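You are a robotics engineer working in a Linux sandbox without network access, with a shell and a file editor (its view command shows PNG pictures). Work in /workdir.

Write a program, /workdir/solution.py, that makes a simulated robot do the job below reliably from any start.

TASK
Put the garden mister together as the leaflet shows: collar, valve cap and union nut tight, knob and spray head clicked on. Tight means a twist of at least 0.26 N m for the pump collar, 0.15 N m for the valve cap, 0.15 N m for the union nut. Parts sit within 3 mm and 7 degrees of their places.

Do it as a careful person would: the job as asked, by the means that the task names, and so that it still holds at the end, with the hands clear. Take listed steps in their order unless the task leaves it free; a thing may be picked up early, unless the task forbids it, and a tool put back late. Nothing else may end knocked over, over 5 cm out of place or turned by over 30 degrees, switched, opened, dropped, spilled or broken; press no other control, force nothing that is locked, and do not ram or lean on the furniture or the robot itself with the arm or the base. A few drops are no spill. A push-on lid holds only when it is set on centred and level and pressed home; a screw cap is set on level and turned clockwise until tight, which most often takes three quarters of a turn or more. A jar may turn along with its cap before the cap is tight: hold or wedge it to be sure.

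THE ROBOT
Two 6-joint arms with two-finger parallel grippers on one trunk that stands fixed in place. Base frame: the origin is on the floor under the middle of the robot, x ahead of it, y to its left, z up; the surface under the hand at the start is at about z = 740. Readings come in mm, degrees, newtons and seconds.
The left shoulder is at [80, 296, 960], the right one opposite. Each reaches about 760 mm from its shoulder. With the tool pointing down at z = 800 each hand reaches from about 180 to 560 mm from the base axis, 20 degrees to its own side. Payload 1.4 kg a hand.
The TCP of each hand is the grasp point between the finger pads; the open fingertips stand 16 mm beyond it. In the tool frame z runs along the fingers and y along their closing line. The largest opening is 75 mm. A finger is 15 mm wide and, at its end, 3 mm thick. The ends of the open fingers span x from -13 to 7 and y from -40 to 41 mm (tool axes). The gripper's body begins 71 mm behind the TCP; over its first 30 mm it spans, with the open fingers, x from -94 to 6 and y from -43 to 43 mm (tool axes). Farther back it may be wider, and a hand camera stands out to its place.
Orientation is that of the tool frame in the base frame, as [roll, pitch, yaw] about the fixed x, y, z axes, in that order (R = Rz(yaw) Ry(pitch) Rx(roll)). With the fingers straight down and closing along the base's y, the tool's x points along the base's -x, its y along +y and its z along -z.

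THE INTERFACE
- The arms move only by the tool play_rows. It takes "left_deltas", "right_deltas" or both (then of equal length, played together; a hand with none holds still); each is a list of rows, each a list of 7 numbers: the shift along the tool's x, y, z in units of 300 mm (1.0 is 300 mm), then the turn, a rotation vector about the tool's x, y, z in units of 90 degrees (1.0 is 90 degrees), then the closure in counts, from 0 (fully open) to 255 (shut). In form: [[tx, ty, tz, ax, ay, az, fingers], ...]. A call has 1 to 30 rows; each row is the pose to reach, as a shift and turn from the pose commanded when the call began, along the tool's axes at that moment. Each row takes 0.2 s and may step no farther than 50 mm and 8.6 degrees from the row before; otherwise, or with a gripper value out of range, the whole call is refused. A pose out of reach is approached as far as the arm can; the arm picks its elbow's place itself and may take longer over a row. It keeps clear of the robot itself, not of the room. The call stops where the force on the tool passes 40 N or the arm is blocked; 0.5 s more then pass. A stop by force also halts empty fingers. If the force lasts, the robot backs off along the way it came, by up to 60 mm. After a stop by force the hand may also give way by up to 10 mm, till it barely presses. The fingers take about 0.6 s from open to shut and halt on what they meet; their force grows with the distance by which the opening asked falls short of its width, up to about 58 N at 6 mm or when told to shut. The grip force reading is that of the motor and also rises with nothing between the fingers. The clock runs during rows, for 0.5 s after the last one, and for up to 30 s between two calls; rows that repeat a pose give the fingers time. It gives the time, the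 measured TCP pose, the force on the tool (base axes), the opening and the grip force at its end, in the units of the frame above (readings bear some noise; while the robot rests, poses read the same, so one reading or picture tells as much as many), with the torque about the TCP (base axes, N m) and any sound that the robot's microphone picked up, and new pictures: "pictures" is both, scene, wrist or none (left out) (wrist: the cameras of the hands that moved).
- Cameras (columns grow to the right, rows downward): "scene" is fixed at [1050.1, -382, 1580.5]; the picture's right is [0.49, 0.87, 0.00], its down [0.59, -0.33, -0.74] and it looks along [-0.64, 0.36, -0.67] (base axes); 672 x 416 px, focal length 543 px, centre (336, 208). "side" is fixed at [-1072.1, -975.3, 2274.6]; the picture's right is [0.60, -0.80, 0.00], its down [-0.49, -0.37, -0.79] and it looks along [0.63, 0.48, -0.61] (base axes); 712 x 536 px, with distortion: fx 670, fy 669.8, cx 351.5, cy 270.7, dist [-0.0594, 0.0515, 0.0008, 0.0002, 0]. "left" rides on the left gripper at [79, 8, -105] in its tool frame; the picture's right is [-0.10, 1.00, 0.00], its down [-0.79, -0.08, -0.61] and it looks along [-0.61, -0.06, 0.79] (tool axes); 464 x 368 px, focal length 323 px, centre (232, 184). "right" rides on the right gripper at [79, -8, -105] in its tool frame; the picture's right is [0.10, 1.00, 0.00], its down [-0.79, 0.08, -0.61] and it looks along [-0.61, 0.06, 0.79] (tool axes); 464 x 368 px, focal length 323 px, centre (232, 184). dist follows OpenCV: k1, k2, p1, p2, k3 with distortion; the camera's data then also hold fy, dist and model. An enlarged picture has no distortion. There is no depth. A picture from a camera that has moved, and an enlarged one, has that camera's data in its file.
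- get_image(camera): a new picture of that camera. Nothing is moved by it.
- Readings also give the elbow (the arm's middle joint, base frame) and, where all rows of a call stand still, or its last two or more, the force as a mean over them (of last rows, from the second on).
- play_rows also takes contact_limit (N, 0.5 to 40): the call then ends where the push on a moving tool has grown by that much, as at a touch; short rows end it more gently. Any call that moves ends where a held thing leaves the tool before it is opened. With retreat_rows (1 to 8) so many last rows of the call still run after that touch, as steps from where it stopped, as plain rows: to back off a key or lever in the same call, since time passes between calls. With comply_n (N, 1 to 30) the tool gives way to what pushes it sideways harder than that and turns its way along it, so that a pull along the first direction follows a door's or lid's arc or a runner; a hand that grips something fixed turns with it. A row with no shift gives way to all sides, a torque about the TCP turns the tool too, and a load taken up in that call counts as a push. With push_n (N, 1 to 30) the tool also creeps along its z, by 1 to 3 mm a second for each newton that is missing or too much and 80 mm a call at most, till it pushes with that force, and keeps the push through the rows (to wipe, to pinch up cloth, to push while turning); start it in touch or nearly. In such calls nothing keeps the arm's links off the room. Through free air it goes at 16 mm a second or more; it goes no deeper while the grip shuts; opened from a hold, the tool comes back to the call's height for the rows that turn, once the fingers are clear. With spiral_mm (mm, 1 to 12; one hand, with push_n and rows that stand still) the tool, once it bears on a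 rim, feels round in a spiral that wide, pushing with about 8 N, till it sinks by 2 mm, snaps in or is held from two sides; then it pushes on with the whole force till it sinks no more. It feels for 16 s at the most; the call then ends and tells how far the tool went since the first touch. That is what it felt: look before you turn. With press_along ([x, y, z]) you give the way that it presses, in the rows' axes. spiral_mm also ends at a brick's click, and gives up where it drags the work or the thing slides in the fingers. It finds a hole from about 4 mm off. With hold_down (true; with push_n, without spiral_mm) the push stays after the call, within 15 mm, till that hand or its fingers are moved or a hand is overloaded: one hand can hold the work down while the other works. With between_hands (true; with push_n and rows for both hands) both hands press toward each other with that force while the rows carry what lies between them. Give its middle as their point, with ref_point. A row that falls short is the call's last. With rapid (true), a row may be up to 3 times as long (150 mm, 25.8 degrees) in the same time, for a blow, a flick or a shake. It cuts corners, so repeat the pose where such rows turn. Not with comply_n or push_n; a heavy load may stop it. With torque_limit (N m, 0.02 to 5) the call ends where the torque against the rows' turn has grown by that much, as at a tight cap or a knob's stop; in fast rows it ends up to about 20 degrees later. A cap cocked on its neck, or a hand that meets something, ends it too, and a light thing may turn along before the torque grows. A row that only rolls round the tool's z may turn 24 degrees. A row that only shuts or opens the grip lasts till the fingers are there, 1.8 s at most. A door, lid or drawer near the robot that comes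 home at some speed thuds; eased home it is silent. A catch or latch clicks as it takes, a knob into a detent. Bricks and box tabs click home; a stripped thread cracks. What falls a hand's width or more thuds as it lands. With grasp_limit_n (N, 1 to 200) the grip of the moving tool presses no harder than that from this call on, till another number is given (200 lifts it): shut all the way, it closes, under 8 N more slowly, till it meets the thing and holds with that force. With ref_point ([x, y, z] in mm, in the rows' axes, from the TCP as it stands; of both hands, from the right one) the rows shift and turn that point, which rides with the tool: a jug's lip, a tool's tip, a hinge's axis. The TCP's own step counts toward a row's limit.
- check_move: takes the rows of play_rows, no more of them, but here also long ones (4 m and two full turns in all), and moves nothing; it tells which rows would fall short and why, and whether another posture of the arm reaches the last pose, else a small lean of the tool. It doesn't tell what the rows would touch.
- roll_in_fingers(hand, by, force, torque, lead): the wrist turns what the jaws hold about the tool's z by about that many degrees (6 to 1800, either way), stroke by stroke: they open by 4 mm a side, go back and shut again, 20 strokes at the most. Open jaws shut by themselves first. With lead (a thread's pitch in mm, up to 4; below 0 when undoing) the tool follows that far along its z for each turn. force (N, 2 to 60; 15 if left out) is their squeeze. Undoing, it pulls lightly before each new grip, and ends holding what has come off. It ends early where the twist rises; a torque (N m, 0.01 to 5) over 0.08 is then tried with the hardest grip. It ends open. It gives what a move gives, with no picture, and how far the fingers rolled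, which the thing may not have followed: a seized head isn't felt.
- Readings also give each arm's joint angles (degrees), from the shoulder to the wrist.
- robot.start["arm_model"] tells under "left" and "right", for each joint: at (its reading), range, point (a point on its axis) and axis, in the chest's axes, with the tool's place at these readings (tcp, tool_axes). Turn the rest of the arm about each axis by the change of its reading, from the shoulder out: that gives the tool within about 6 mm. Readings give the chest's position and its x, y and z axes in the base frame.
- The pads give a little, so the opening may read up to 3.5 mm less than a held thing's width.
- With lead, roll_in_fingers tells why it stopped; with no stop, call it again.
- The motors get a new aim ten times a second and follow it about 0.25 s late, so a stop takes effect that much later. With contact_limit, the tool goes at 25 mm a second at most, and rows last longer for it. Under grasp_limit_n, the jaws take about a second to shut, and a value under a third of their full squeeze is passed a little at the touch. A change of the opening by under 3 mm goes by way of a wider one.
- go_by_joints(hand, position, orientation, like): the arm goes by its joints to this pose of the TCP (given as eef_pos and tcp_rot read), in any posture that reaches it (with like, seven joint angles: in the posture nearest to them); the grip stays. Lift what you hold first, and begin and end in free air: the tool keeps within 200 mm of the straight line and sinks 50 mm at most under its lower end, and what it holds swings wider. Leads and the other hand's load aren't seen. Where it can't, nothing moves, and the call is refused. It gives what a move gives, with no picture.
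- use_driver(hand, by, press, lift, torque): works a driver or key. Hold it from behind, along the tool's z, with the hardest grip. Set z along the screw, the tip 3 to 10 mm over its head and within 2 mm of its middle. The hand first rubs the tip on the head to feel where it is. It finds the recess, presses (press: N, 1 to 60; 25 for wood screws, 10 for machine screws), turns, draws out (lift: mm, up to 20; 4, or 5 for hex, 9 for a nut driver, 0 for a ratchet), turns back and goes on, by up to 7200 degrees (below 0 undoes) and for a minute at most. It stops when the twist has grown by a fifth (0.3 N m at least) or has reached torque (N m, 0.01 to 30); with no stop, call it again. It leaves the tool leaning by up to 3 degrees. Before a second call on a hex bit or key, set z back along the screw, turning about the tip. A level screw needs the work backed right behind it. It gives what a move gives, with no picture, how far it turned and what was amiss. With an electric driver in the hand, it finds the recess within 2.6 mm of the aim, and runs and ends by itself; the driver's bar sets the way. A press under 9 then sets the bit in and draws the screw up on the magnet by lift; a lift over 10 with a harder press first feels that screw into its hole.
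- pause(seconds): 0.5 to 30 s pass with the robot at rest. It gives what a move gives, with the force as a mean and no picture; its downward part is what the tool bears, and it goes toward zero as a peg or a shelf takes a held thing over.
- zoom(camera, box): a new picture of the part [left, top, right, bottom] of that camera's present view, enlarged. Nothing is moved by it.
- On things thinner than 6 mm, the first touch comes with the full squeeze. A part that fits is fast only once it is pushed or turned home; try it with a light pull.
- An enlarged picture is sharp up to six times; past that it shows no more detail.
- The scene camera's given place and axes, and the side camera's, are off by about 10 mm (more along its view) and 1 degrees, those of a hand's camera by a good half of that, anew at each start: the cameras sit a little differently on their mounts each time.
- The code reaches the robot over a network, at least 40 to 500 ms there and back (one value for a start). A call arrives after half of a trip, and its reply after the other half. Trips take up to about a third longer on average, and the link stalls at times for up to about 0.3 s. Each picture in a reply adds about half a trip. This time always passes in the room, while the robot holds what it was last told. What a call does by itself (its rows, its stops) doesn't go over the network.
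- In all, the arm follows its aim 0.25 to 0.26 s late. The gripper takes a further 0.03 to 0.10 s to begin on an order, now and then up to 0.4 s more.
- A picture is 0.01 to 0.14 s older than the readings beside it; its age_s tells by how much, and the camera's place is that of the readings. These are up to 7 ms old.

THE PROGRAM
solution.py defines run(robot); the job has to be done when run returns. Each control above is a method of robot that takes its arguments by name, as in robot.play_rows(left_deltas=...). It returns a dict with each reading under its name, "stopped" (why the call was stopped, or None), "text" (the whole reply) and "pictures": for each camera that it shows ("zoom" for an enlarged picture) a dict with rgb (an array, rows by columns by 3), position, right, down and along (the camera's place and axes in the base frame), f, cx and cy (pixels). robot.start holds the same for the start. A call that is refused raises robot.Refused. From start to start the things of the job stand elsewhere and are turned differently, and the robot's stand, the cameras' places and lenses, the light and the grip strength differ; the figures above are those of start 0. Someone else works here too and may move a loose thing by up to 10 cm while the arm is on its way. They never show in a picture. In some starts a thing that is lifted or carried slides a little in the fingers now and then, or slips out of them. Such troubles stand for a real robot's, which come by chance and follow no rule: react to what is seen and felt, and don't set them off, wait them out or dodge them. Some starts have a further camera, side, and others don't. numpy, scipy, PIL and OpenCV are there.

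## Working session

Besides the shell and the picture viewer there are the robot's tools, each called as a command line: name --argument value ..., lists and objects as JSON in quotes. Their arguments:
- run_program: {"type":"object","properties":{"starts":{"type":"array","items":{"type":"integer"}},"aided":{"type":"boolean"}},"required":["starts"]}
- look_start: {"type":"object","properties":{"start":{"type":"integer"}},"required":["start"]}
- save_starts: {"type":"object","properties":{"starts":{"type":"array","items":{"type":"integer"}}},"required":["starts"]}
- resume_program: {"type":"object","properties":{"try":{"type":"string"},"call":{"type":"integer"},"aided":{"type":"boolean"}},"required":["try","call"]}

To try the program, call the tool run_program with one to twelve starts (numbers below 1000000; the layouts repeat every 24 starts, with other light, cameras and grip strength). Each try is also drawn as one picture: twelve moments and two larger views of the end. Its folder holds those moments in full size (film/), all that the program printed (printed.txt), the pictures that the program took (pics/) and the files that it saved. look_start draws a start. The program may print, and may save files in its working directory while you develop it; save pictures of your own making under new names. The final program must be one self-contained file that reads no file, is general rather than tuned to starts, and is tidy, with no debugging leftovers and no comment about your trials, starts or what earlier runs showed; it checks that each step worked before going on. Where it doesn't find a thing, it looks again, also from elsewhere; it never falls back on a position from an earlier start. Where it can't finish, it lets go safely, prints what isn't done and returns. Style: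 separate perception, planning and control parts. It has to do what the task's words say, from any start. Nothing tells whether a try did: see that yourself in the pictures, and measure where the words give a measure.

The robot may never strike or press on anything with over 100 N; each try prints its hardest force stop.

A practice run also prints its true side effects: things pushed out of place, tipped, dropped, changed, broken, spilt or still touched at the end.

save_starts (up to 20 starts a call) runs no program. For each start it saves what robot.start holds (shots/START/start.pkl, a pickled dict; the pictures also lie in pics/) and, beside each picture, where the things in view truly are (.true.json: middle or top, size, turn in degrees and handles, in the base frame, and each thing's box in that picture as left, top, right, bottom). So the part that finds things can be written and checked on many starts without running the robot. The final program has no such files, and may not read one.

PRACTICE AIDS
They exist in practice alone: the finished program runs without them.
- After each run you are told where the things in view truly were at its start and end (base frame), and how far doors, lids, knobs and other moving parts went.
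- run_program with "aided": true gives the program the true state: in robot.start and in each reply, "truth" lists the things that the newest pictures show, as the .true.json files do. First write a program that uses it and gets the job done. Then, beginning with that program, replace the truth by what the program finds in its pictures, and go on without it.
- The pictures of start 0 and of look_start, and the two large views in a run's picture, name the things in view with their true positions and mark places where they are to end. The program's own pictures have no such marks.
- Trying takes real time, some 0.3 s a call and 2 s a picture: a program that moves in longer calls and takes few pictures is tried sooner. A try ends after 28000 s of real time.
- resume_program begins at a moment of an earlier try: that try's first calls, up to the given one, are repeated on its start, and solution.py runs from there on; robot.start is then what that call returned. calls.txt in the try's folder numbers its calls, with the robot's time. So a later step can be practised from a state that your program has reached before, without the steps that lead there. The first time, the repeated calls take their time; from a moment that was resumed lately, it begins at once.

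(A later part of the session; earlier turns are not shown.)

```bash
cd /workdir && cat src/m_skills.py src/l_look.py
```

```text
# ======================================================================================
# Control: taking a part and fitting it
# ======================================================================================

NUDGES = [np.zeros(3)] * 2 + list(1.1 * heading(np.arange(6) * 2 * np.pi / 3 + np.arange(6) // 3 * np.pi / 3))
SCREW_PRESS = 12.0
TIGHTENING = 2.2


class Fitter:
    def __init__(self, robot):
        self.scene = Scene()
        self.link = Link(robot, self.scene.arms)
        self.mover = Mover(self.link, self.scene)
        self.observer = Observer(self.link, self.scene, self.mover)

    def pick(self, step, grasp):
        """Takes a standing part. Returns the pose in which it stood."""
        link, scene, kind, hand = self.link, self.scene, step.kind, grasp.hand
        T = scene.standing[kind].pose
        T[2, 3] = scene.floor(T[:3, 3])
        link.set_opening(hand, grasp.opening)
        self.mover.travel(hand, scene.arms[hand].joints(backed(grasp_poses(T[:3, 3], grasp.low, grasp.pick_yaw, grasp.tilt))))
        prior = spread(3.5, 0.5 * DEG, 1.2, 4 * DEG if kind.marks else 1e-3)
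        seen = self.observer.inspect(hand, kind, T, prior)
        if not seen:
            raise Trouble(f"the {kind.name} is not where it was")
        scene.note(kind, seen)
        T = fuse(T, prior, [seen])[0]
        foot = apply(T, grasp.low * UP) - grasp.low * UP
        T = pose(foot, about(2, bearing(T[:3, 0])))
        tool = grasp_poses(foot, grasp.low, grasp.pick_yaw, grasp.tilt)
        link.slide(hand, backed(tool, 12))
        link.slide(hand, tool, step=6)
        link.settle(hand, tool)
        width = link.grip(hand, 0, grasp_limit_n=step.squeeze)
        if not step.width - 5 < width < step.width + 3:
            raise Trouble(f"the fingers did not close on the {kind.name}")
        grip = invert(link.tool(hand)) @ T
        grip[1, 3] -= apply(grip, grasp.low * UP)[1]
        self.mover.loads[hand] = kind, grip
        del scene.standing[kind]
        link.slide(hand, shifted(link.tool(hand), (45 if kind is TUBE else 30) * UP), step=10)
        scene.solve()
        return T

    def watch(self, helper, step, hand, tool_poses):
        """Brings the free hand's camera to where it sees the held part meet the mister."""
        scene, (kind, grip) = self.scene, self.mover.loads[hand]
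        spot = apply(scene.tank, [step.port, 0, step.gates[0]])
        mouth = apply(scene.tank, scene.top_ring(step.port, step.gates[0] + 1))
        held = kind.body(tool_poses[0] @ grip)
        foot = apply(held.pose, kind.cloud[kind.cloud[:, 2] < 12][::3])
        other_arm = np.concatenate([self.mover.cloud(hand, q) for q in scene.arms[hand].joints(np.array(tool_poses))])
        screens = [scene.mister(), held, hand_body(hand, step.width, tool_poses[0])]
        eye = (tool_poses[0] @ scene.arms[hand].mount)[:3, 3]
        joints = plan_viewpoint(Room(scene, (), other_arm), helper, spot, [mouth, foot], screens, eye)
        if joints is not None:
            self.link.set_opening(helper, 3)
            self.mover.travel(helper, joints)
        return joints is not None

    def look_at_fit(self, alignment, step, hands, label):
        link, scene, kind = self.link, self.scene, step.kind
        found = []
        for hand in hands:
            tool = link.tool(alignment.hand)
            if label == "wide":
                points = np.concatenate([apply(scene.tank, TANK.cloud[TANK.cloud[:, 2] > TANK_TOP + 1]),
                                         apply(alignment.part(tool), kind.cloud)])
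            else:
                ring = alignment.spot + (label - 5 - alignment.spot[2]) * UP + max(kind.radius, 12) * heading(np.arange(8) * np.pi / 4)
                points = np.concatenate([ring, ring - 16 * UP, apply(alignment.part(tool), kind.cloud[kind.cloud[:, 2] < 28])])
            view = link.closeup(hand, apply(alignment.seen_by(hand), points), 6)
            found.append(alignment.take_in(label, view, scene.mister(), tool) if view else [False, False])
        return np.array(found)

    def align(self, alignment, step, hands, goal):
        """Brings the held part to a pose on the mister, as both cameras see it."""
        link, hand = self.link, alignment.hand
        for _ in range(4):
            tool = alignment.tool_for(goal)
            link.slide(hand, tool, step=8)
            link.settle(hand, tool)
            self.look_at_fit(alignment, step, hands, goal[2, 3])
            shift, turn = distance(alignment.part(link.tool(hand)), goal)
            if shift < 1.2 and turn < 1.5 * DEG:
                break
        link.settle(hand, alignment.tool_for(goal), 0.7)

    def sink(self, alignment, height):
        """Lowers the held part's foot to a height. Returns by how much it falls short."""
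        link, hand = self.link, alignment.hand

        def excess():
            return alignment.part(link.tool(hand))[2, 3] - TABLE_Z - height

        link.slide(hand, shifted(link.aim(hand), -excess() * UP), step=3 if excess() < 20 else 5, contact_limit=9)
        return excess() + 0.3 * max(link.force(hand)[2] - 1.5, 0)

    def insert(self, step, hand, rot):
        """Lowers the held part into its place. Returns how it lies to the mister."""
        link, scene, (kind, grip) = self.link, self.scene, self.mover.loads[hand]
        top = stack_top(scene, step)

        def above(height):
            return pose(apply(scene.tank, [step.port, 0, height]), rot)

        tools = [above(height) @ invert(grip) for height in (step.gates[0] + 8, top + 25, step.seat)]
        self.mover.travel(hand, scene.arms[hand].joints(tools[1]))
        hands = [hand, other(hand)] if self.watch(other(hand), step, hand, tools + [backed(tools[2])]) else [hand]
        alignment = Alignment(hand, above(step.gates[0])[:3, 3], kind, grip)
        if not self.look_at_fit(alignment, step, hands, "wide").any(0).all():
            raise Trouble(f"the {kind.name} and the tank do not show as expected")
        if top > step.gates[0] + 1:
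            link.slide(hand, alignment.tool_for(above(top + 8)), step=8)
        end = step.seat + step.rest
        for gate in step.gates:
            for nudge in NUDGES:
                self.align(alignment, step, hands, shifted(above(gate + 5), nudge))
                if self.sink(alignment, max(gate - 5, end - 1)) < 3:
                    break
                link.slide(hand, alignment.tool_for(above(gate + 6)), step=5)
            else:
                raise Trouble(f"the {kind.name} does not go in")
        self.mover.loads[hand] = kind, alignment.grip
        if self.sink(alignment, end - 1) > 4:
            raise Trouble(f"the {kind.name} does not go down to its seat")
        return alignment

    def let_go(self, hand, opening):
        self.link.press(hand, 0) if self.link.pushes[hand].any() else None
        self.link.grip(hand, opening)
        self.mover.loads[hand] = None

    def withdraw(self, hand):
        self.link.slide(hand, backed(self.link.aim(hand)))

    def turn(self, step, hand, centre, sweep):
        """Turns the gripped part clockwise while pressing on it. Returns how far, and whether it is tight."""
        link, start, wanted = self.link, self.link.tool(hand), TIGHTENING * step.twist

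        def done():
            return -wrap(bearing(link.tool(hand)[:3, 1]) - bearing(start[:3, 1]))

        link.press(hand, SCREW_PRESS)
        careful = 0
        while sweep - done() > 2 * DEG:
            angle = min(3 * DEG if careful else 45 * DEG, sweep - done())
            whole = link.circle(hand, centre, -angle, THREAD_PITCH * angle / (2 * np.pi), 3 * DEG,
                                push=link.push_for(hand, SCREW_PRESS), torque_limit=2.0 if careful else 0.2)
            twist = link.twist(hand, centre)
            if twist > wanted:
                return done(), True
            if not whole:
                if not link.reply["stopped"]:
                    break
                link.press(hand, SCREW_PRESS)
            careful = 5 if twist > 0.13 or not whole else max(careful - 1, 0)
        return done(), False

    def screw(self, step):
        """Screws down a part that rests on its thread, stroke by stroke. Pressing on it keeps the tank from turning."""
        link, scene, kind = self.link, self.scene, step.kind
        stroke = plan_stroke(scene, step, SCREW_PRESS)
        if not stroke:
            raise Trouble(f"no hand can turn the {kind.name}")
        hand, opening, total = stroke.hand, min(step.width + 12, FULL_OPENING), 0.0

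        def tool_at(tank):
            return grasp_poses(apply(tank, scene.fitted[kind][:3, 3]), step.low, stroke.first_yaw, stroke.tilt)

        self.mover.park(other(hand))
        link.set_opening(hand, opening)
        self.mover.travel(hand, scene.arms[hand].joints(backed(tool_at(scene.tank))))
        while total < 5 * 2 * np.pi:
            tank = self.observer.follow_tank(hand, 3, 3 * DEG)
            if tank is None:
                raise Trouble("the tank is not where it was")
            link.slide(hand, tool_at(tank), step=10)
            link.settle(hand, tool_at(tank))
            if not step.width - 5 < link.grip(hand, 0, grasp_limit_n=step.squeeze) < step.width + 3:
                raise Trouble(f"the fingers did not close on the {kind.name}")
            centre = apply(tank, scene.fitted[kind][:3, 3])
            angle, tight = self.turn(step, hand, centre, stroke.first_yaw - stroke.last_yaw)
            self.let_go(hand, opening)
            total += angle
            scene.fitted[kind] = step.place(max(step.rest - THREAD_PITCH * total / (2 * np.pi), 0))
            if tight:
                self.withdraw(hand)
                return total
            link.circle(hand, centre, angle, step=7 * DEG)
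        raise Trouble(f"the {kind.name} does not get tight")
# ======================================================================================
# Control: moving about and looking for things
# ======================================================================================

# Stances (azimuth, reach, height, turn) from which the two hand cameras cover the table between them.
SURVEY = ((30, 200, 960, -30), (30, 260, 1000, -55), (15, 380, 960, -30), (0, 440, 1000, -30), (0, 320, 960, -55),
          (0, 380, 960, 80), (15, 440, 1000, 0))
FURTHER_VIEWS = ((-15, 440, 960, -55), (45, 320, 1000, -80), (0, 200, 1000, 30), (0, 440, 1000, 0), (-30, 330, 1000, -20),
                 (0, 210, 950, -60), (35, 330, 960, 20))


class Mover:
    """Takes the arms from place to place along planned routes."""

    def __init__(self, link, scene):
        self.link, self.scene = link, scene
        self.loads = dict.fromkeys(HANDS)

    def cloud(self, hand, joints=None):
        return arm_cloud(self.scene.arms[hand], self.link.joints(hand) if joints is None else joints, self.link.opening(hand))

    def room(self, hand, without=()):
        return Room(self.scene, without, self.cloud(other(hand)))

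    def travel(self, hand, goal):
        """Goes to joint angles; the other arm makes way if it has to."""
        if abs(goal - self.link.joints(hand)).max() < 0.7 * DEG:
            return
        load = self.loads[hand] and load_corners(*self.loads[hand])
        solids = Solids(hand, max(self.link.opening(hand), self.link.wanted_opening(hand)), load)
        if not self.loads[other(hand)] and np.any(goal != parked(hand)):
            way = np.linspace(self.link.joints(hand), goal, 8)
            if (self.room(hand).clearance(solids, way) < Room(self.scene).clearance(solids, way)).any():
                self.park(other(hand))
        if not self.link.swing({hand: plan_route(self.room(hand), solids, self.link.joints(hand), goal)}):
            raise Trouble(f"the {hand} arm was stopped on its way")
        self.link.aims[hand] = self.link.joints(hand)

    def park(self, hand):
        self.travel(hand, parked(hand))


class Observer:
    """Looks for the parts and keeps the scene up to date."""

    def __init__(self, link, scene, mover):
        self.link, self.scene, self.mover = link, scene, mover

    def survey(self):
        link, scene, finders = self.link, self.scene, []
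        for place in SURVEY:
            if not link.swing({hand: [scene.arms[hand].joints(stance(hand, *place))] for hand in HANDS}):
                raise Trouble("an arm was stopped while looking around")
            for hand in HANDS:
                picture = link.view(hand).picture
                if place is SURVEY[0]:
                    views = [View(p, hand, None, link.given_mount[hand]) for p in (picture, link.first_pictures[hand])]
                    scene.arms[hand].mount = fit_mount(views, link.opening(hand))
                    link.set_opening(hand, 3)
                finders.append(Finder(link.as_view(hand, picture)))
        hints = [hint for finder in finders for hint in hints_in(finder, KINDS)]
        calibrate(scene, finders, hints)
        missing = self.confirm(unexplained(hints, Body([(LEAFLET, pose())], scene.leaflet)), KINDS)
        for kind in missing:
            scene.forget(kind)
        scene.solve()
        self.search(missing)
        if TUBE in scene.standing:
            scene.socket_tray = min(scene.trays, key=lambda T: distance(T, scene.standing[TUBE].pose)[0])

    def inspect(self, hand, kind, T, prior):
        """A good sighting of a part near T in an enlarged picture, or None."""
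        points = kind.cloud[kind.cloud[:, 2] > TANK_TOP + 1] if kind is TANK else kind.cloud
        view = self.link.closeup(hand, apply(T, points), 4 + 2 * np.sqrt(prior[0, 0]))
        screens = [k.body(U) for k, U in self.scene.poses().items() if k is not kind and (k is TANK or k in self.scene.fitted)]
        seen = view and sight(view, Body(self.scene.mister().pieces, T) if kind is TANK and self.scene.fitted else kind.body(T),
                              prior, [] if kind is TANK else screens)
        return seen if seen and seen.quality > 0.45 * kind.clarity and seen.share > 0.3 else None

    def follow_tank(self, hand, shift, spin):
        """Finds the mister near its last place. Returns its pose as this hand's camera has it, or None."""
        prior = spread(shift, 0.4 * DEG, 1.5, spin)
        seen = self.inspect(hand, TANK, self.scene.tank, prior)
        if not seen:
            return None
        T = fuse(self.scene.tank, prior, [seen])[0]
        top = apply(T, 135 * UP)
        self.scene.place(TANK, pose([*top[:2], TABLE_Z], T[:3, :3]))
        return T

    def confirm(self, hints, kinds):
        """Takes a close look at the likeliest hints and places the parts that bear it. Returns the other kinds."""
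        scene, tries = self.scene, dict.fromkeys(kinds, 0)
        for kind, T in scene.poses().items():
            hints = hints if kind in kinds else left_open(hints, kind, T)
        while hints := [hint for hint in hints if tries.get(hint.kind, 9) < 4 and hint.score > 0.33]:
            hint = likeliest(hints, 15)
            kind, hand = hint.kind, hint.view.hand
            self.mover.travel(hand, hint.view.joints)
            seen = self.inspect(hand, kind, hint.pose, picture_prior(hint.view, kind, hint.pose, 1 * DEG))
            hints.remove(hint)
            tries[kind] += 1
            if seen and seen.share > 0.55:
                if kind not in scene.standing or distance(scene.standing[kind].pose, hint.pose)[0] > 15:
                    scene.place(kind, hint.pose)
                scene.note(kind, seen)
                hints = left_open(hints, kind, scene.standing[kind].pose)
                del tries[kind]
        return list(tries)

    def search_from_here(self, hand, kinds):
        hints = hints_in(Finder(self.link.view(hand)), kinds)
        missing = self.confirm(unexplained(hints, Body([(LEAFLET, pose())], self.scene.leaflet)), kinds)
        self.scene.solve()
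        return missing

    def search(self, kinds, near=None):
        """Looks for parts from one stance after another, first from those that face a place where they may be."""
        arms = self.scene.arms
        stances = [(hand, arms[hand].joints(stance(hand, *place))) for place in FURTHER_VIEWS + SURVEY for hand in HANDS]
        if near is not None:
            def off_view(hand, joints):
                local = apply(invert(self.scene.camera(hand, joints)), near)
                return np.linalg.norm(unit(local) - [0, -0.3, 0.95]) + np.linalg.norm(local) / 600
            stances.sort(key=lambda s: off_view(*s))
        for hand, joints in stances:
            if kinds and not self.mover.loads[hand]:
                self.link.set_opening(hand, 3)
                self.mover.travel(hand, joints)
                kinds = self.search_from_here(hand, kinds)
        return kinds
```

```bash
cd /workdir && cat src/k_control.py src/h_grasp.py
```

```text
# ======================================================================================
# Control: the link to the robot
# ======================================================================================


def read_pose(reply, hand):
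    return pose(reply[f"{hand}_eef_pos"], Rotation.from_euler("xyz", reply[f"{hand}_tcp_rot"], degrees=True).as_matrix())


def eased(count):
    """Fractions of a way that start and end gently."""
    t = np.arange(1, count + 1) / count
    return 0.5 * t + 0.5 * t * t * (3 - 2 * t)


class Link:
    """Moves the arms in true poses and hands back pictures as views.

    `aims` are the joint angles at which the arms would come to rest in free air, and `pushes` the forces that the
    commands add to them by way of the joints' softness.
    """

    def __init__(self, robot, arms):
        self.robot, self.arms, self.reply = robot, arms, robot.start
        self.closure = dict.fromkeys(HANDS, 0.0)
        self.first_pictures = {hand: self.reply["pictures"][hand] for hand in HANDS}
        self.given_mount = {h: invert(read_pose(self.reply, h)) @ camera_pose(self.first_pictures[h]) for h in HANDS}
        self.aims = {hand: self.joints(hand) for hand in HANDS}
        self.pushes = {hand: np.zeros(3) for hand in HANDS}

    def joints(self, hand):
        return inverse(hand, read_pose(self.reply, hand))

    def tool(self, hand):
        return self.arms[hand].tool(self.joints(hand))

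    def aim(self, hand):
        return self.arms[hand].tool(self.aims[hand])

    def opening(self, hand):
        return self.reply[f"{hand}_width"]

    def force(self, hand):
        return np.array(self.reply[f"{hand}_force"])

    def twist(self, hand, centre):
        """The torque with which the hand turns something clockwise about the vertical through a point."""
        return self.reply[f"{hand}_wrist_torque"][2] + np.cross(self.tool(hand)[:3, 3] - centre, self.force(hand))[2] / 1000

    def play(self, paths, push=None, **options):
        """Plays joint paths of equal length, given by hand, and goes over to a new push on the way.

        Returns whether they ran to their end.
        """
        tracks = {}
        for hand, path in paths.items():
            pushes = np.linspace(self.pushes[hand], self.pushes[hand] if push is None else push, max(len(path), 2))
            tracks[hand] = np.hstack([np.vstack([self.aims[hand], path]), np.vstack([pushes, pushes[-1]])[:len(path) + 1]])
        while True:
            commands = {hand: forward(hand, bent(hand, track[:, :6], track[:, 6:])) for hand, track in tracks.items()}
            steps = np.concatenate([twist_between(poses[:-1], poses[1:]) for poses in commands.values()])
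            if (np.linalg.norm(steps.reshape(-1, 2, 3), axis=-1) < [45, 8 * DEG]).all():
                break
            tracks = {hand: np.insert(t, range(1, len(t)), (t[:-1] + t[1:]) / 2, 0) for hand, t in tracks.items()}
        for first in range(0, len(steps) // len(paths), 30):
            rows = {}
            for hand, poses in commands.items():
                moves = invert(poses[first]) @ poses[first + 1:first + 31]
                rows[f"{hand}_deltas"] = np.column_stack([moves[:, :3, 3] / 300, rotation_vector(moves[:, :3, :3]) / (90 * DEG),
                                                          np.full(len(moves), self.closure[hand])]).tolist()
            self.reply = self.robot.play_rows(**rows, pictures="none", **options)
            cut_short = self.reply["stopped"] or "out of reach" in self.reply["text"]
            for hand, track in tracks.items():
                self.aims[hand], self.pushes[hand] = (self.joints(hand), np.zeros(3)) if cut_short else np.split(
                    track[:first + 31][-1], [6])
            if cut_short:
                return False
        return True

    def stay(self, hand, rows=2, **options):
        return self.play({hand: np.tile(self.aims[hand], (rows, 1))}, **options)

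    def push_for(self, hand, force):
        """The push that should make a tool in touch bear straight down with that force, going by what it feels now."""
        return self.pushes[hand] + 0.8 * (self.force(hand) - force * UP)

    def press(self, hand, force):
        """Bears straight down on what the tool touches. A force of zero lets up."""
        done = self.stay(hand, 5, push=-force * UP)
        while done and force and np.linalg.norm(self.force(hand) - force * UP) > 3 and np.linalg.norm(self.pushes[hand] + force * UP) < 12:
            done = self.stay(hand, 3, push=self.push_for(hand, force))
        return done

    def swing(self, routes, **options):
        """Goes by the joints through the stops of each hand's route."""
        paths = {}
        for hand, stops in routes.items():
            stops = np.array([self.aims[hand], *stops])
            fine = np.concatenate([np.linspace(a, b, 20) for a, b in zip(stops[:-1], stops[1:])])
            poses = forward(hand, fine)
            steps = twist_between(poses[:-1], poses[1:])
            effort = np.maximum(np.linalg.norm(steps[:, :3], axis=1) / 30, np.linalg.norm(steps[:, 3:], axis=1) / (5.5 * DEG))
            paths[hand] = fine, np.append(0, np.cumsum(np.maximum(effort, abs(np.diff(fine, axis=0)).max(1) / (6 * DEG))))
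        fractions = np.append(eased(int(max(effort[-1] for _, effort in paths.values())) + 2), 1)
        return self.play({hand: np.column_stack([np.interp(fractions * effort[-1], effort, column) for column in fine.T])
                          for hand, (fine, effort) in paths.items()}, **options)

    def slide(self, hand, goal, step=15.0, **options):
        """Goes to a pose in a straight line, by about `step` mm a row."""
        shift, turn = distance(self.aim(hand), goal)
        count = int(max(shift / step, turn / (4 * DEG))) + 1
        return self.play({hand: self.arms[hand].joints(blend(self.aim(hand), goal, np.append(eased(count), 1)))}, **options)

    def circle(self, hand, centre, angle, sink=0.0, step=5 * DEG, **options):
        """Turns the tool about the vertical through a point, by about `step` a row."""
        start, fractions = self.aim(hand), np.append(np.linspace(0, 1, int(abs(angle) / step) + 2)[1:], 1)
        poses = np.array([shifted(turned(start, t * angle * UP, centre), -t * sink * UP) for t in fractions])
        return self.play({hand: self.arms[hand].joints(poses)}, **options)

    def settle(self, hand, goal, tolerance=0.9):
        """Takes up what the soft joints fall short of a pose."""
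        for _ in range(3):
            shift, turn = distance(self.tool(hand), goal)
            if shift + 60 * turn < tolerance:
                break
            self.aims[hand] = self.joints(hand)
            self.slide(hand, goal)

    def set_opening(self, hand, opening):
        """The opening for the rows that follow."""
        self.closure[hand] = float(255 * (1 - np.clip(opening / FULL_OPENING, 0, 1)))

    def wanted_opening(self, hand):
        return FULL_OPENING * (1 - self.closure[hand] / 255)

    def grip(self, hand, opening, **options):
        self.set_opening(hand, opening)
        self.stay(hand, **options)
        return self.opening(hand)

    def as_view(self, hand, picture):
        arm = self.arms[hand]
        joints = inverse(hand, camera_pose(picture) @ invert(self.given_mount[hand]))
        hands = [hand_body(h, self.opening(h), arm.tool(joints) if h == hand else self.tool(h)) for h in HANDS]
        return View(picture, hand, joints, arm.tool(joints) @ arm.mount, hands)

    def view(self, hand):
        return self.as_view(hand, self.robot.get_image(camera=hand)["pictures"][hand])

    def closeup(self, hand, points, margin):
        """An enlarged view of some points and `margin` mm around them, or None if they are out of sight."""
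        lens = self.first_pictures[hand]
        local = apply(invert(self.tool(hand) @ self.arms[hand].mount), points)
        pixels = [lens["cx"], lens["cy"]] + lens["f"] * local[:, :2] / np.maximum(local[:, 2:], 1)
        pad = margin * lens["f"] / max(local[:, 2].min(), 50)
        low, high = np.maximum(pixels.min(0) - pad, 0), np.minimum(pixels.max(0) + pad, PICTURE_SIZE)
        if (high - low < 8).any():
            return None
        size = PICTURE_SIZE * np.clip(((high - low) / PICTURE_SIZE).max(), 1 / 5.9, 0.99)
        corner = np.clip((low + high - size) / 2, 0, PICTURE_SIZE - size)
        reply = self.robot.zoom(camera=hand, box=np.append(corner, corner + size).tolist())
        return self.as_view(hand, reply["pictures"]["zoom"])


# ======================================================================================
# Planning: grasps, screwing strokes and viewpoints
# ======================================================================================
# A hand takes an upright part with its closing line level. Its tilt stays the same from pick to place; its yaw is free.

FINGERTIP = np.array([[7.0, 0, 16.3], [-4.0, 0, 16.3]])
TILTS = np.arange(0, 61, 5) * DEG
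YAWS = np.arange(-175, 180, 5) * DEG
BACK_OFF = 70.0
PINNING_SPOTS = np.concatenate([box((-79, 79), (-29, 29), (TANK_TOP,)), box((-40, 40), (-33, 33), (TANK_TOP,))])
PINNING_FORCE, SCREWING_FORCE = 13.0, 5.0


def grasp_poses(foot, low, yaws, tilt):
    """Tool poses whose fingers reach down to `low` above a part's foot."""
    R = hand_rotation(yaws, tilt)
    drop = -((FINGERTIP - PINCH) @ hand_rotation(0.0, tilt)[2]).min()
    return pose(foot + (low + drop) * UP - R @ PINCH, R)


def backed(T, way=BACK_OFF):
    return T @ pose([0, 0, -way])


def stack_top(scene, step):
    """The height of the highest thing at a step's port."""
    return scene.top_ring(step.port)[0, 2] - 0.5


def ease(room, solids, paths, least_gap=1.5):
    """How well each path of tool poses (n, k, 4, 4) can be followed: 0 at best, minus infinity if not at all."""
    arm = room.arms[solids.hand]
    slack, scores = arm.slack(paths).min(1), np.full(len(paths), -np.inf)
    for i in np.flatnonzero(slack > 2 * DEG):
        joints = arm.joints(paths[i])
        gap = room.clearance(solids, joints[0]).min()
        gap = min(gap, room.clearance(solids, joints[1:]).min(initial=30)) if gap > least_gap else gap
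        if gap > least_gap:
            scores[i] = -4 * ramp(gap, 9, 0) ** 2 - 2 * ramp(slack[i], 25 * DEG, 0) ** 2 - 0.3 * joints[0, 4] ** 2
    return scores


@dataclass
class Grasp:
    hand: str
    tilt: float
    low: float
    opening: float
    pick_yaw: float
    place_yaw: float
    score: float


def pick_ease(room, step, T, hand, tilt, low, opening):
    tools = grasp_poses(T[:3, 3], low, YAWS, tilt)
    lift = shifted(tools, (45 if step.kind is TUBE else 30) * UP)
    scores = ease(room, Solids(hand, opening), np.stack([tools, backed(tools, 15), backed(tools, 40), backed(tools), lift], 1))
    if step.kind.extras:
        fingers, extras = Solids(hand, step.width), apply(T, step.kind.cloud)
        extras = extras[np.linalg.norm((extras - T[:3, 3])[:, :2], axis=1) > step.kind.radius + 1]
        scores[[fingers.gap(apply(invert(tool), extras)) < 2 for tool in tools]] = -np.inf
    return scores


def place_ease(room, scene, step, hand, tilt, low):
    tools = grasp_poses(apply(scene.tank, step.place(step.rest * bool(step.twist))[:3, 3]), low, YAWS, tilt)
    rise = (stack_top(scene, step) + 25 - step.seat) * UP
    paths = np.stack([tools, shifted(tools, rise / 2), shifted(tools, rise), backed(tools, 20), backed(tools)], 1)
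    return ease(room, Solids(hand, step.width + 9), paths)


@dataclass
class Pinning:
    """Shut fingers that bear on a spot on top of the tank, given in the tank's axes."""

    hand: str
    spot: np.ndarray
    yaw: float
    tilt: float

    def tool(self, tank):
        return grasp_poses(apply(tank, self.spot), 0, self.yaw, self.tilt)


@dataclass
class Stroke:
    """A sweep of one hand, clockwise from one yaw to another, while the other hand pins the tank down."""

    hand: str
    tilt: float
    first_yaw: float
    last_yaw: float
    pinning: Pinning
    score: float


def can_press(arm, tools, force):
    aims = bent(arm.hand, arm.joints(tools), -force * UP)
    return (np.minimum(aims - JOINT_LOW, JOINT_HIGH - aims).min(-1) > 3 * DEG) & (arm.slack(tools) > 4 * DEG)


def plan_pinnings(room, scene, step, hand):
    """For each spot far from a step's port, the pinning that leaves most room for the other arm."""
    arm, solids, port = scene.arms[hand], Solids(hand, 0), apply(scene.tank, step.place()[:3, 3])
    others_way = np.linspace(port + 60 * UP, (port + arm_base(other(hand))) / 2 + 220 * UP, 6)
    yaws, tilts = (a.ravel() for a in np.meshgrid(YAWS[::2], TILTS[2:]))
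    found = []
    for spot in PINNING_SPOTS[abs(PINNING_SPOTS[:, 0] - step.port) > 70]:
        tools = np.concatenate([grasp_poses(apply(scene.tank, spot), 0, YAWS[::2], tilt) for tilt in TILTS[2:]])
        points = np.concatenate([apply(tools, solids.corners[32:]), skeleton(hand, arm.joints(tools))[:, 1:]], 1)
        gaps = np.linalg.norm(points[:, :, None] - others_way, axis=-1)
        scores = np.where(can_press(arm, tools, PINNING_FORCE), -np.log(np.mean(gaps ** -6.0, (1, 2))) / 6 - 0.2 * tilts, -np.inf)
        for i in np.argsort(-scores)[:np.isfinite(scores).sum()]:
            if np.isfinite(ease(room, solids, shifted(tools[i], np.outer([6, 20, 50], UP))[None], 5)):
                found.append((scores[i], Pinning(hand, spot, yaws[i], tilts[i])))
                break
    return [pinning for _, pinning in sorted(found, key=lambda f: -f[0])[:3]]


def plan_stroke(scene, step):
    """The best sweep with which to screw a part down, or None."""
    options = []
    for hand in HANDS:
        arm, solids = scene.arms[hand], Solids(hand, min(step.width + 12, FULL_OPENING))
        for pinning in plan_pinnings(Room(scene), scene, step, other(hand)):
            helper = scene.arms[pinning.hand]
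            room = Room(scene, [step.kind], arm_cloud(helper, helper.joints(pinning.tool(scene.tank)), 0), 2)
            for tilt in TILTS:
                if options and max(stroke.score for stroke in options) > -tilt / (40 * DEG):
                    break
                tools = grasp_poses(apply(scene.tank, step.place()[:3, 3]), step.low, YAWS, tilt)
                scores = ease(room, solids, np.stack([tools, backed(tools, 20), backed(tools)], 1), 3)
                scores[~can_press(arm, tools, SCREWING_FORCE)] = -np.inf
                for i in np.flatnonzero(np.isfinite(scores)):
                    for j in range(max(i - 24, 0), i - 3):
                        score = 0.5 * scores[j:i + 1].min() - 120 * DEG / (YAWS[i] - YAWS[j]) + 1 - tilt / (40 * DEG)
                        options += [Stroke(hand, tilt, YAWS[i], YAWS[j], pinning, score)] * bool(np.isfinite(score))
    return max(options, key=lambda stroke: stroke.score, default=None)


def plan_grasp(scene, step):
    """The best way to take a standing part and put it in its place with one hand, or None."""
    room, T, options = Room(scene, without=[step.kind]), scene.standing[step.kind].pose, []
    for hand in HANDS:
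        for tilt in TILTS:
            if options and max(g.score for g in options) > -tilt / (30 * DEG):
                break
            place = place_ease(room, scene, step, hand, tilt, step.low)
            for opening, cost in ((step.width + 16, 0), (step.width + 9, 0.7)) if np.isfinite(place).any() else ():
                total = pick_ease(room, step, T, hand, tilt, step.low, min(opening, FULL_OPENING))[:, None] + place
                if step.kind.marks:
                    turn = bearing((scene.tank @ step.place())[:3, 0]) - bearing(T[:3, 0])
                    total[abs(wrap(YAWS - YAWS[:, None] - turn)) > 2.6 * DEG] = -np.inf
                i, j = np.unravel_index(total.argmax(), total.shape)
                if np.isfinite(total[i, j]):
                    options.append(Grasp(hand, tilt, step.low, opening, YAWS[i], YAWS[j], total[i, j] - cost - tilt / (30 * DEG)))
    return max(options, key=lambda g: g.score, default=None)


def plan_viewpoint(room, hand, spot, features, screens, other_eye=None):
    """Joint angles from which a hand's camera sees the features near a spot well, and across the other camera's view."""
    arm = room.arms[hand]
    yaw, tilt, right, down, reach = (a.ravel() for a in np.meshgrid(
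        YAWS[::2], np.arange(0, 60, 12) * DEG, (-0.45, 0, 0.45), (-0.38, -0.22), (210, 260, 320, 400)))
    R = hand_rotation(yaw, tilt)
    rays = np.einsum("nij,nj->ni", R @ arm.mount[:3, :3], unit(np.stack([right, down, np.ones_like(right)], -1)))
    eyes = spot - reach[:, None] * rays
    tools = pose(eyes - R @ arm.mount[:3, 3], R)
    information = (np.eye(3) - rays[:, None] * rays[..., None]) / (reach[:, None, None] + 200) ** 2 + 1e-7 * np.eye(3)
    if other_eye is not None:
        information += (np.eye(3) - np.outer(*[unit(spot - other_eye)] * 2)) / 350 ** 2
    scores = -np.log(np.trace(invert(information), axis1=1, axis2=2)) / 2 - 1.5 * (np.arcsin(-rays[:, 2]) - 33 * DEG) ** 2
    scores[arm.slack(tools) < 6 * DEG] = -np.inf
    solids, best = Solids(hand, 3), (-np.inf, None)
    for i in np.argsort(-scores):
        if scores[i] <= best[0]:
            break
        hidden = [np.mean([body.blocks(eyes[i], points) for body in screens], 0).astype(bool).mean() for points in features]
        score = scores[i] + 1.2 * np.log(1.02 - np.array(hidden)).mean() - 0.03
        if score > best[0] and room.clearance(solids, arm.joints(tools[i]))[0] > 15:
            best = score, arm.joints(tools[i])
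    return best[1]
```

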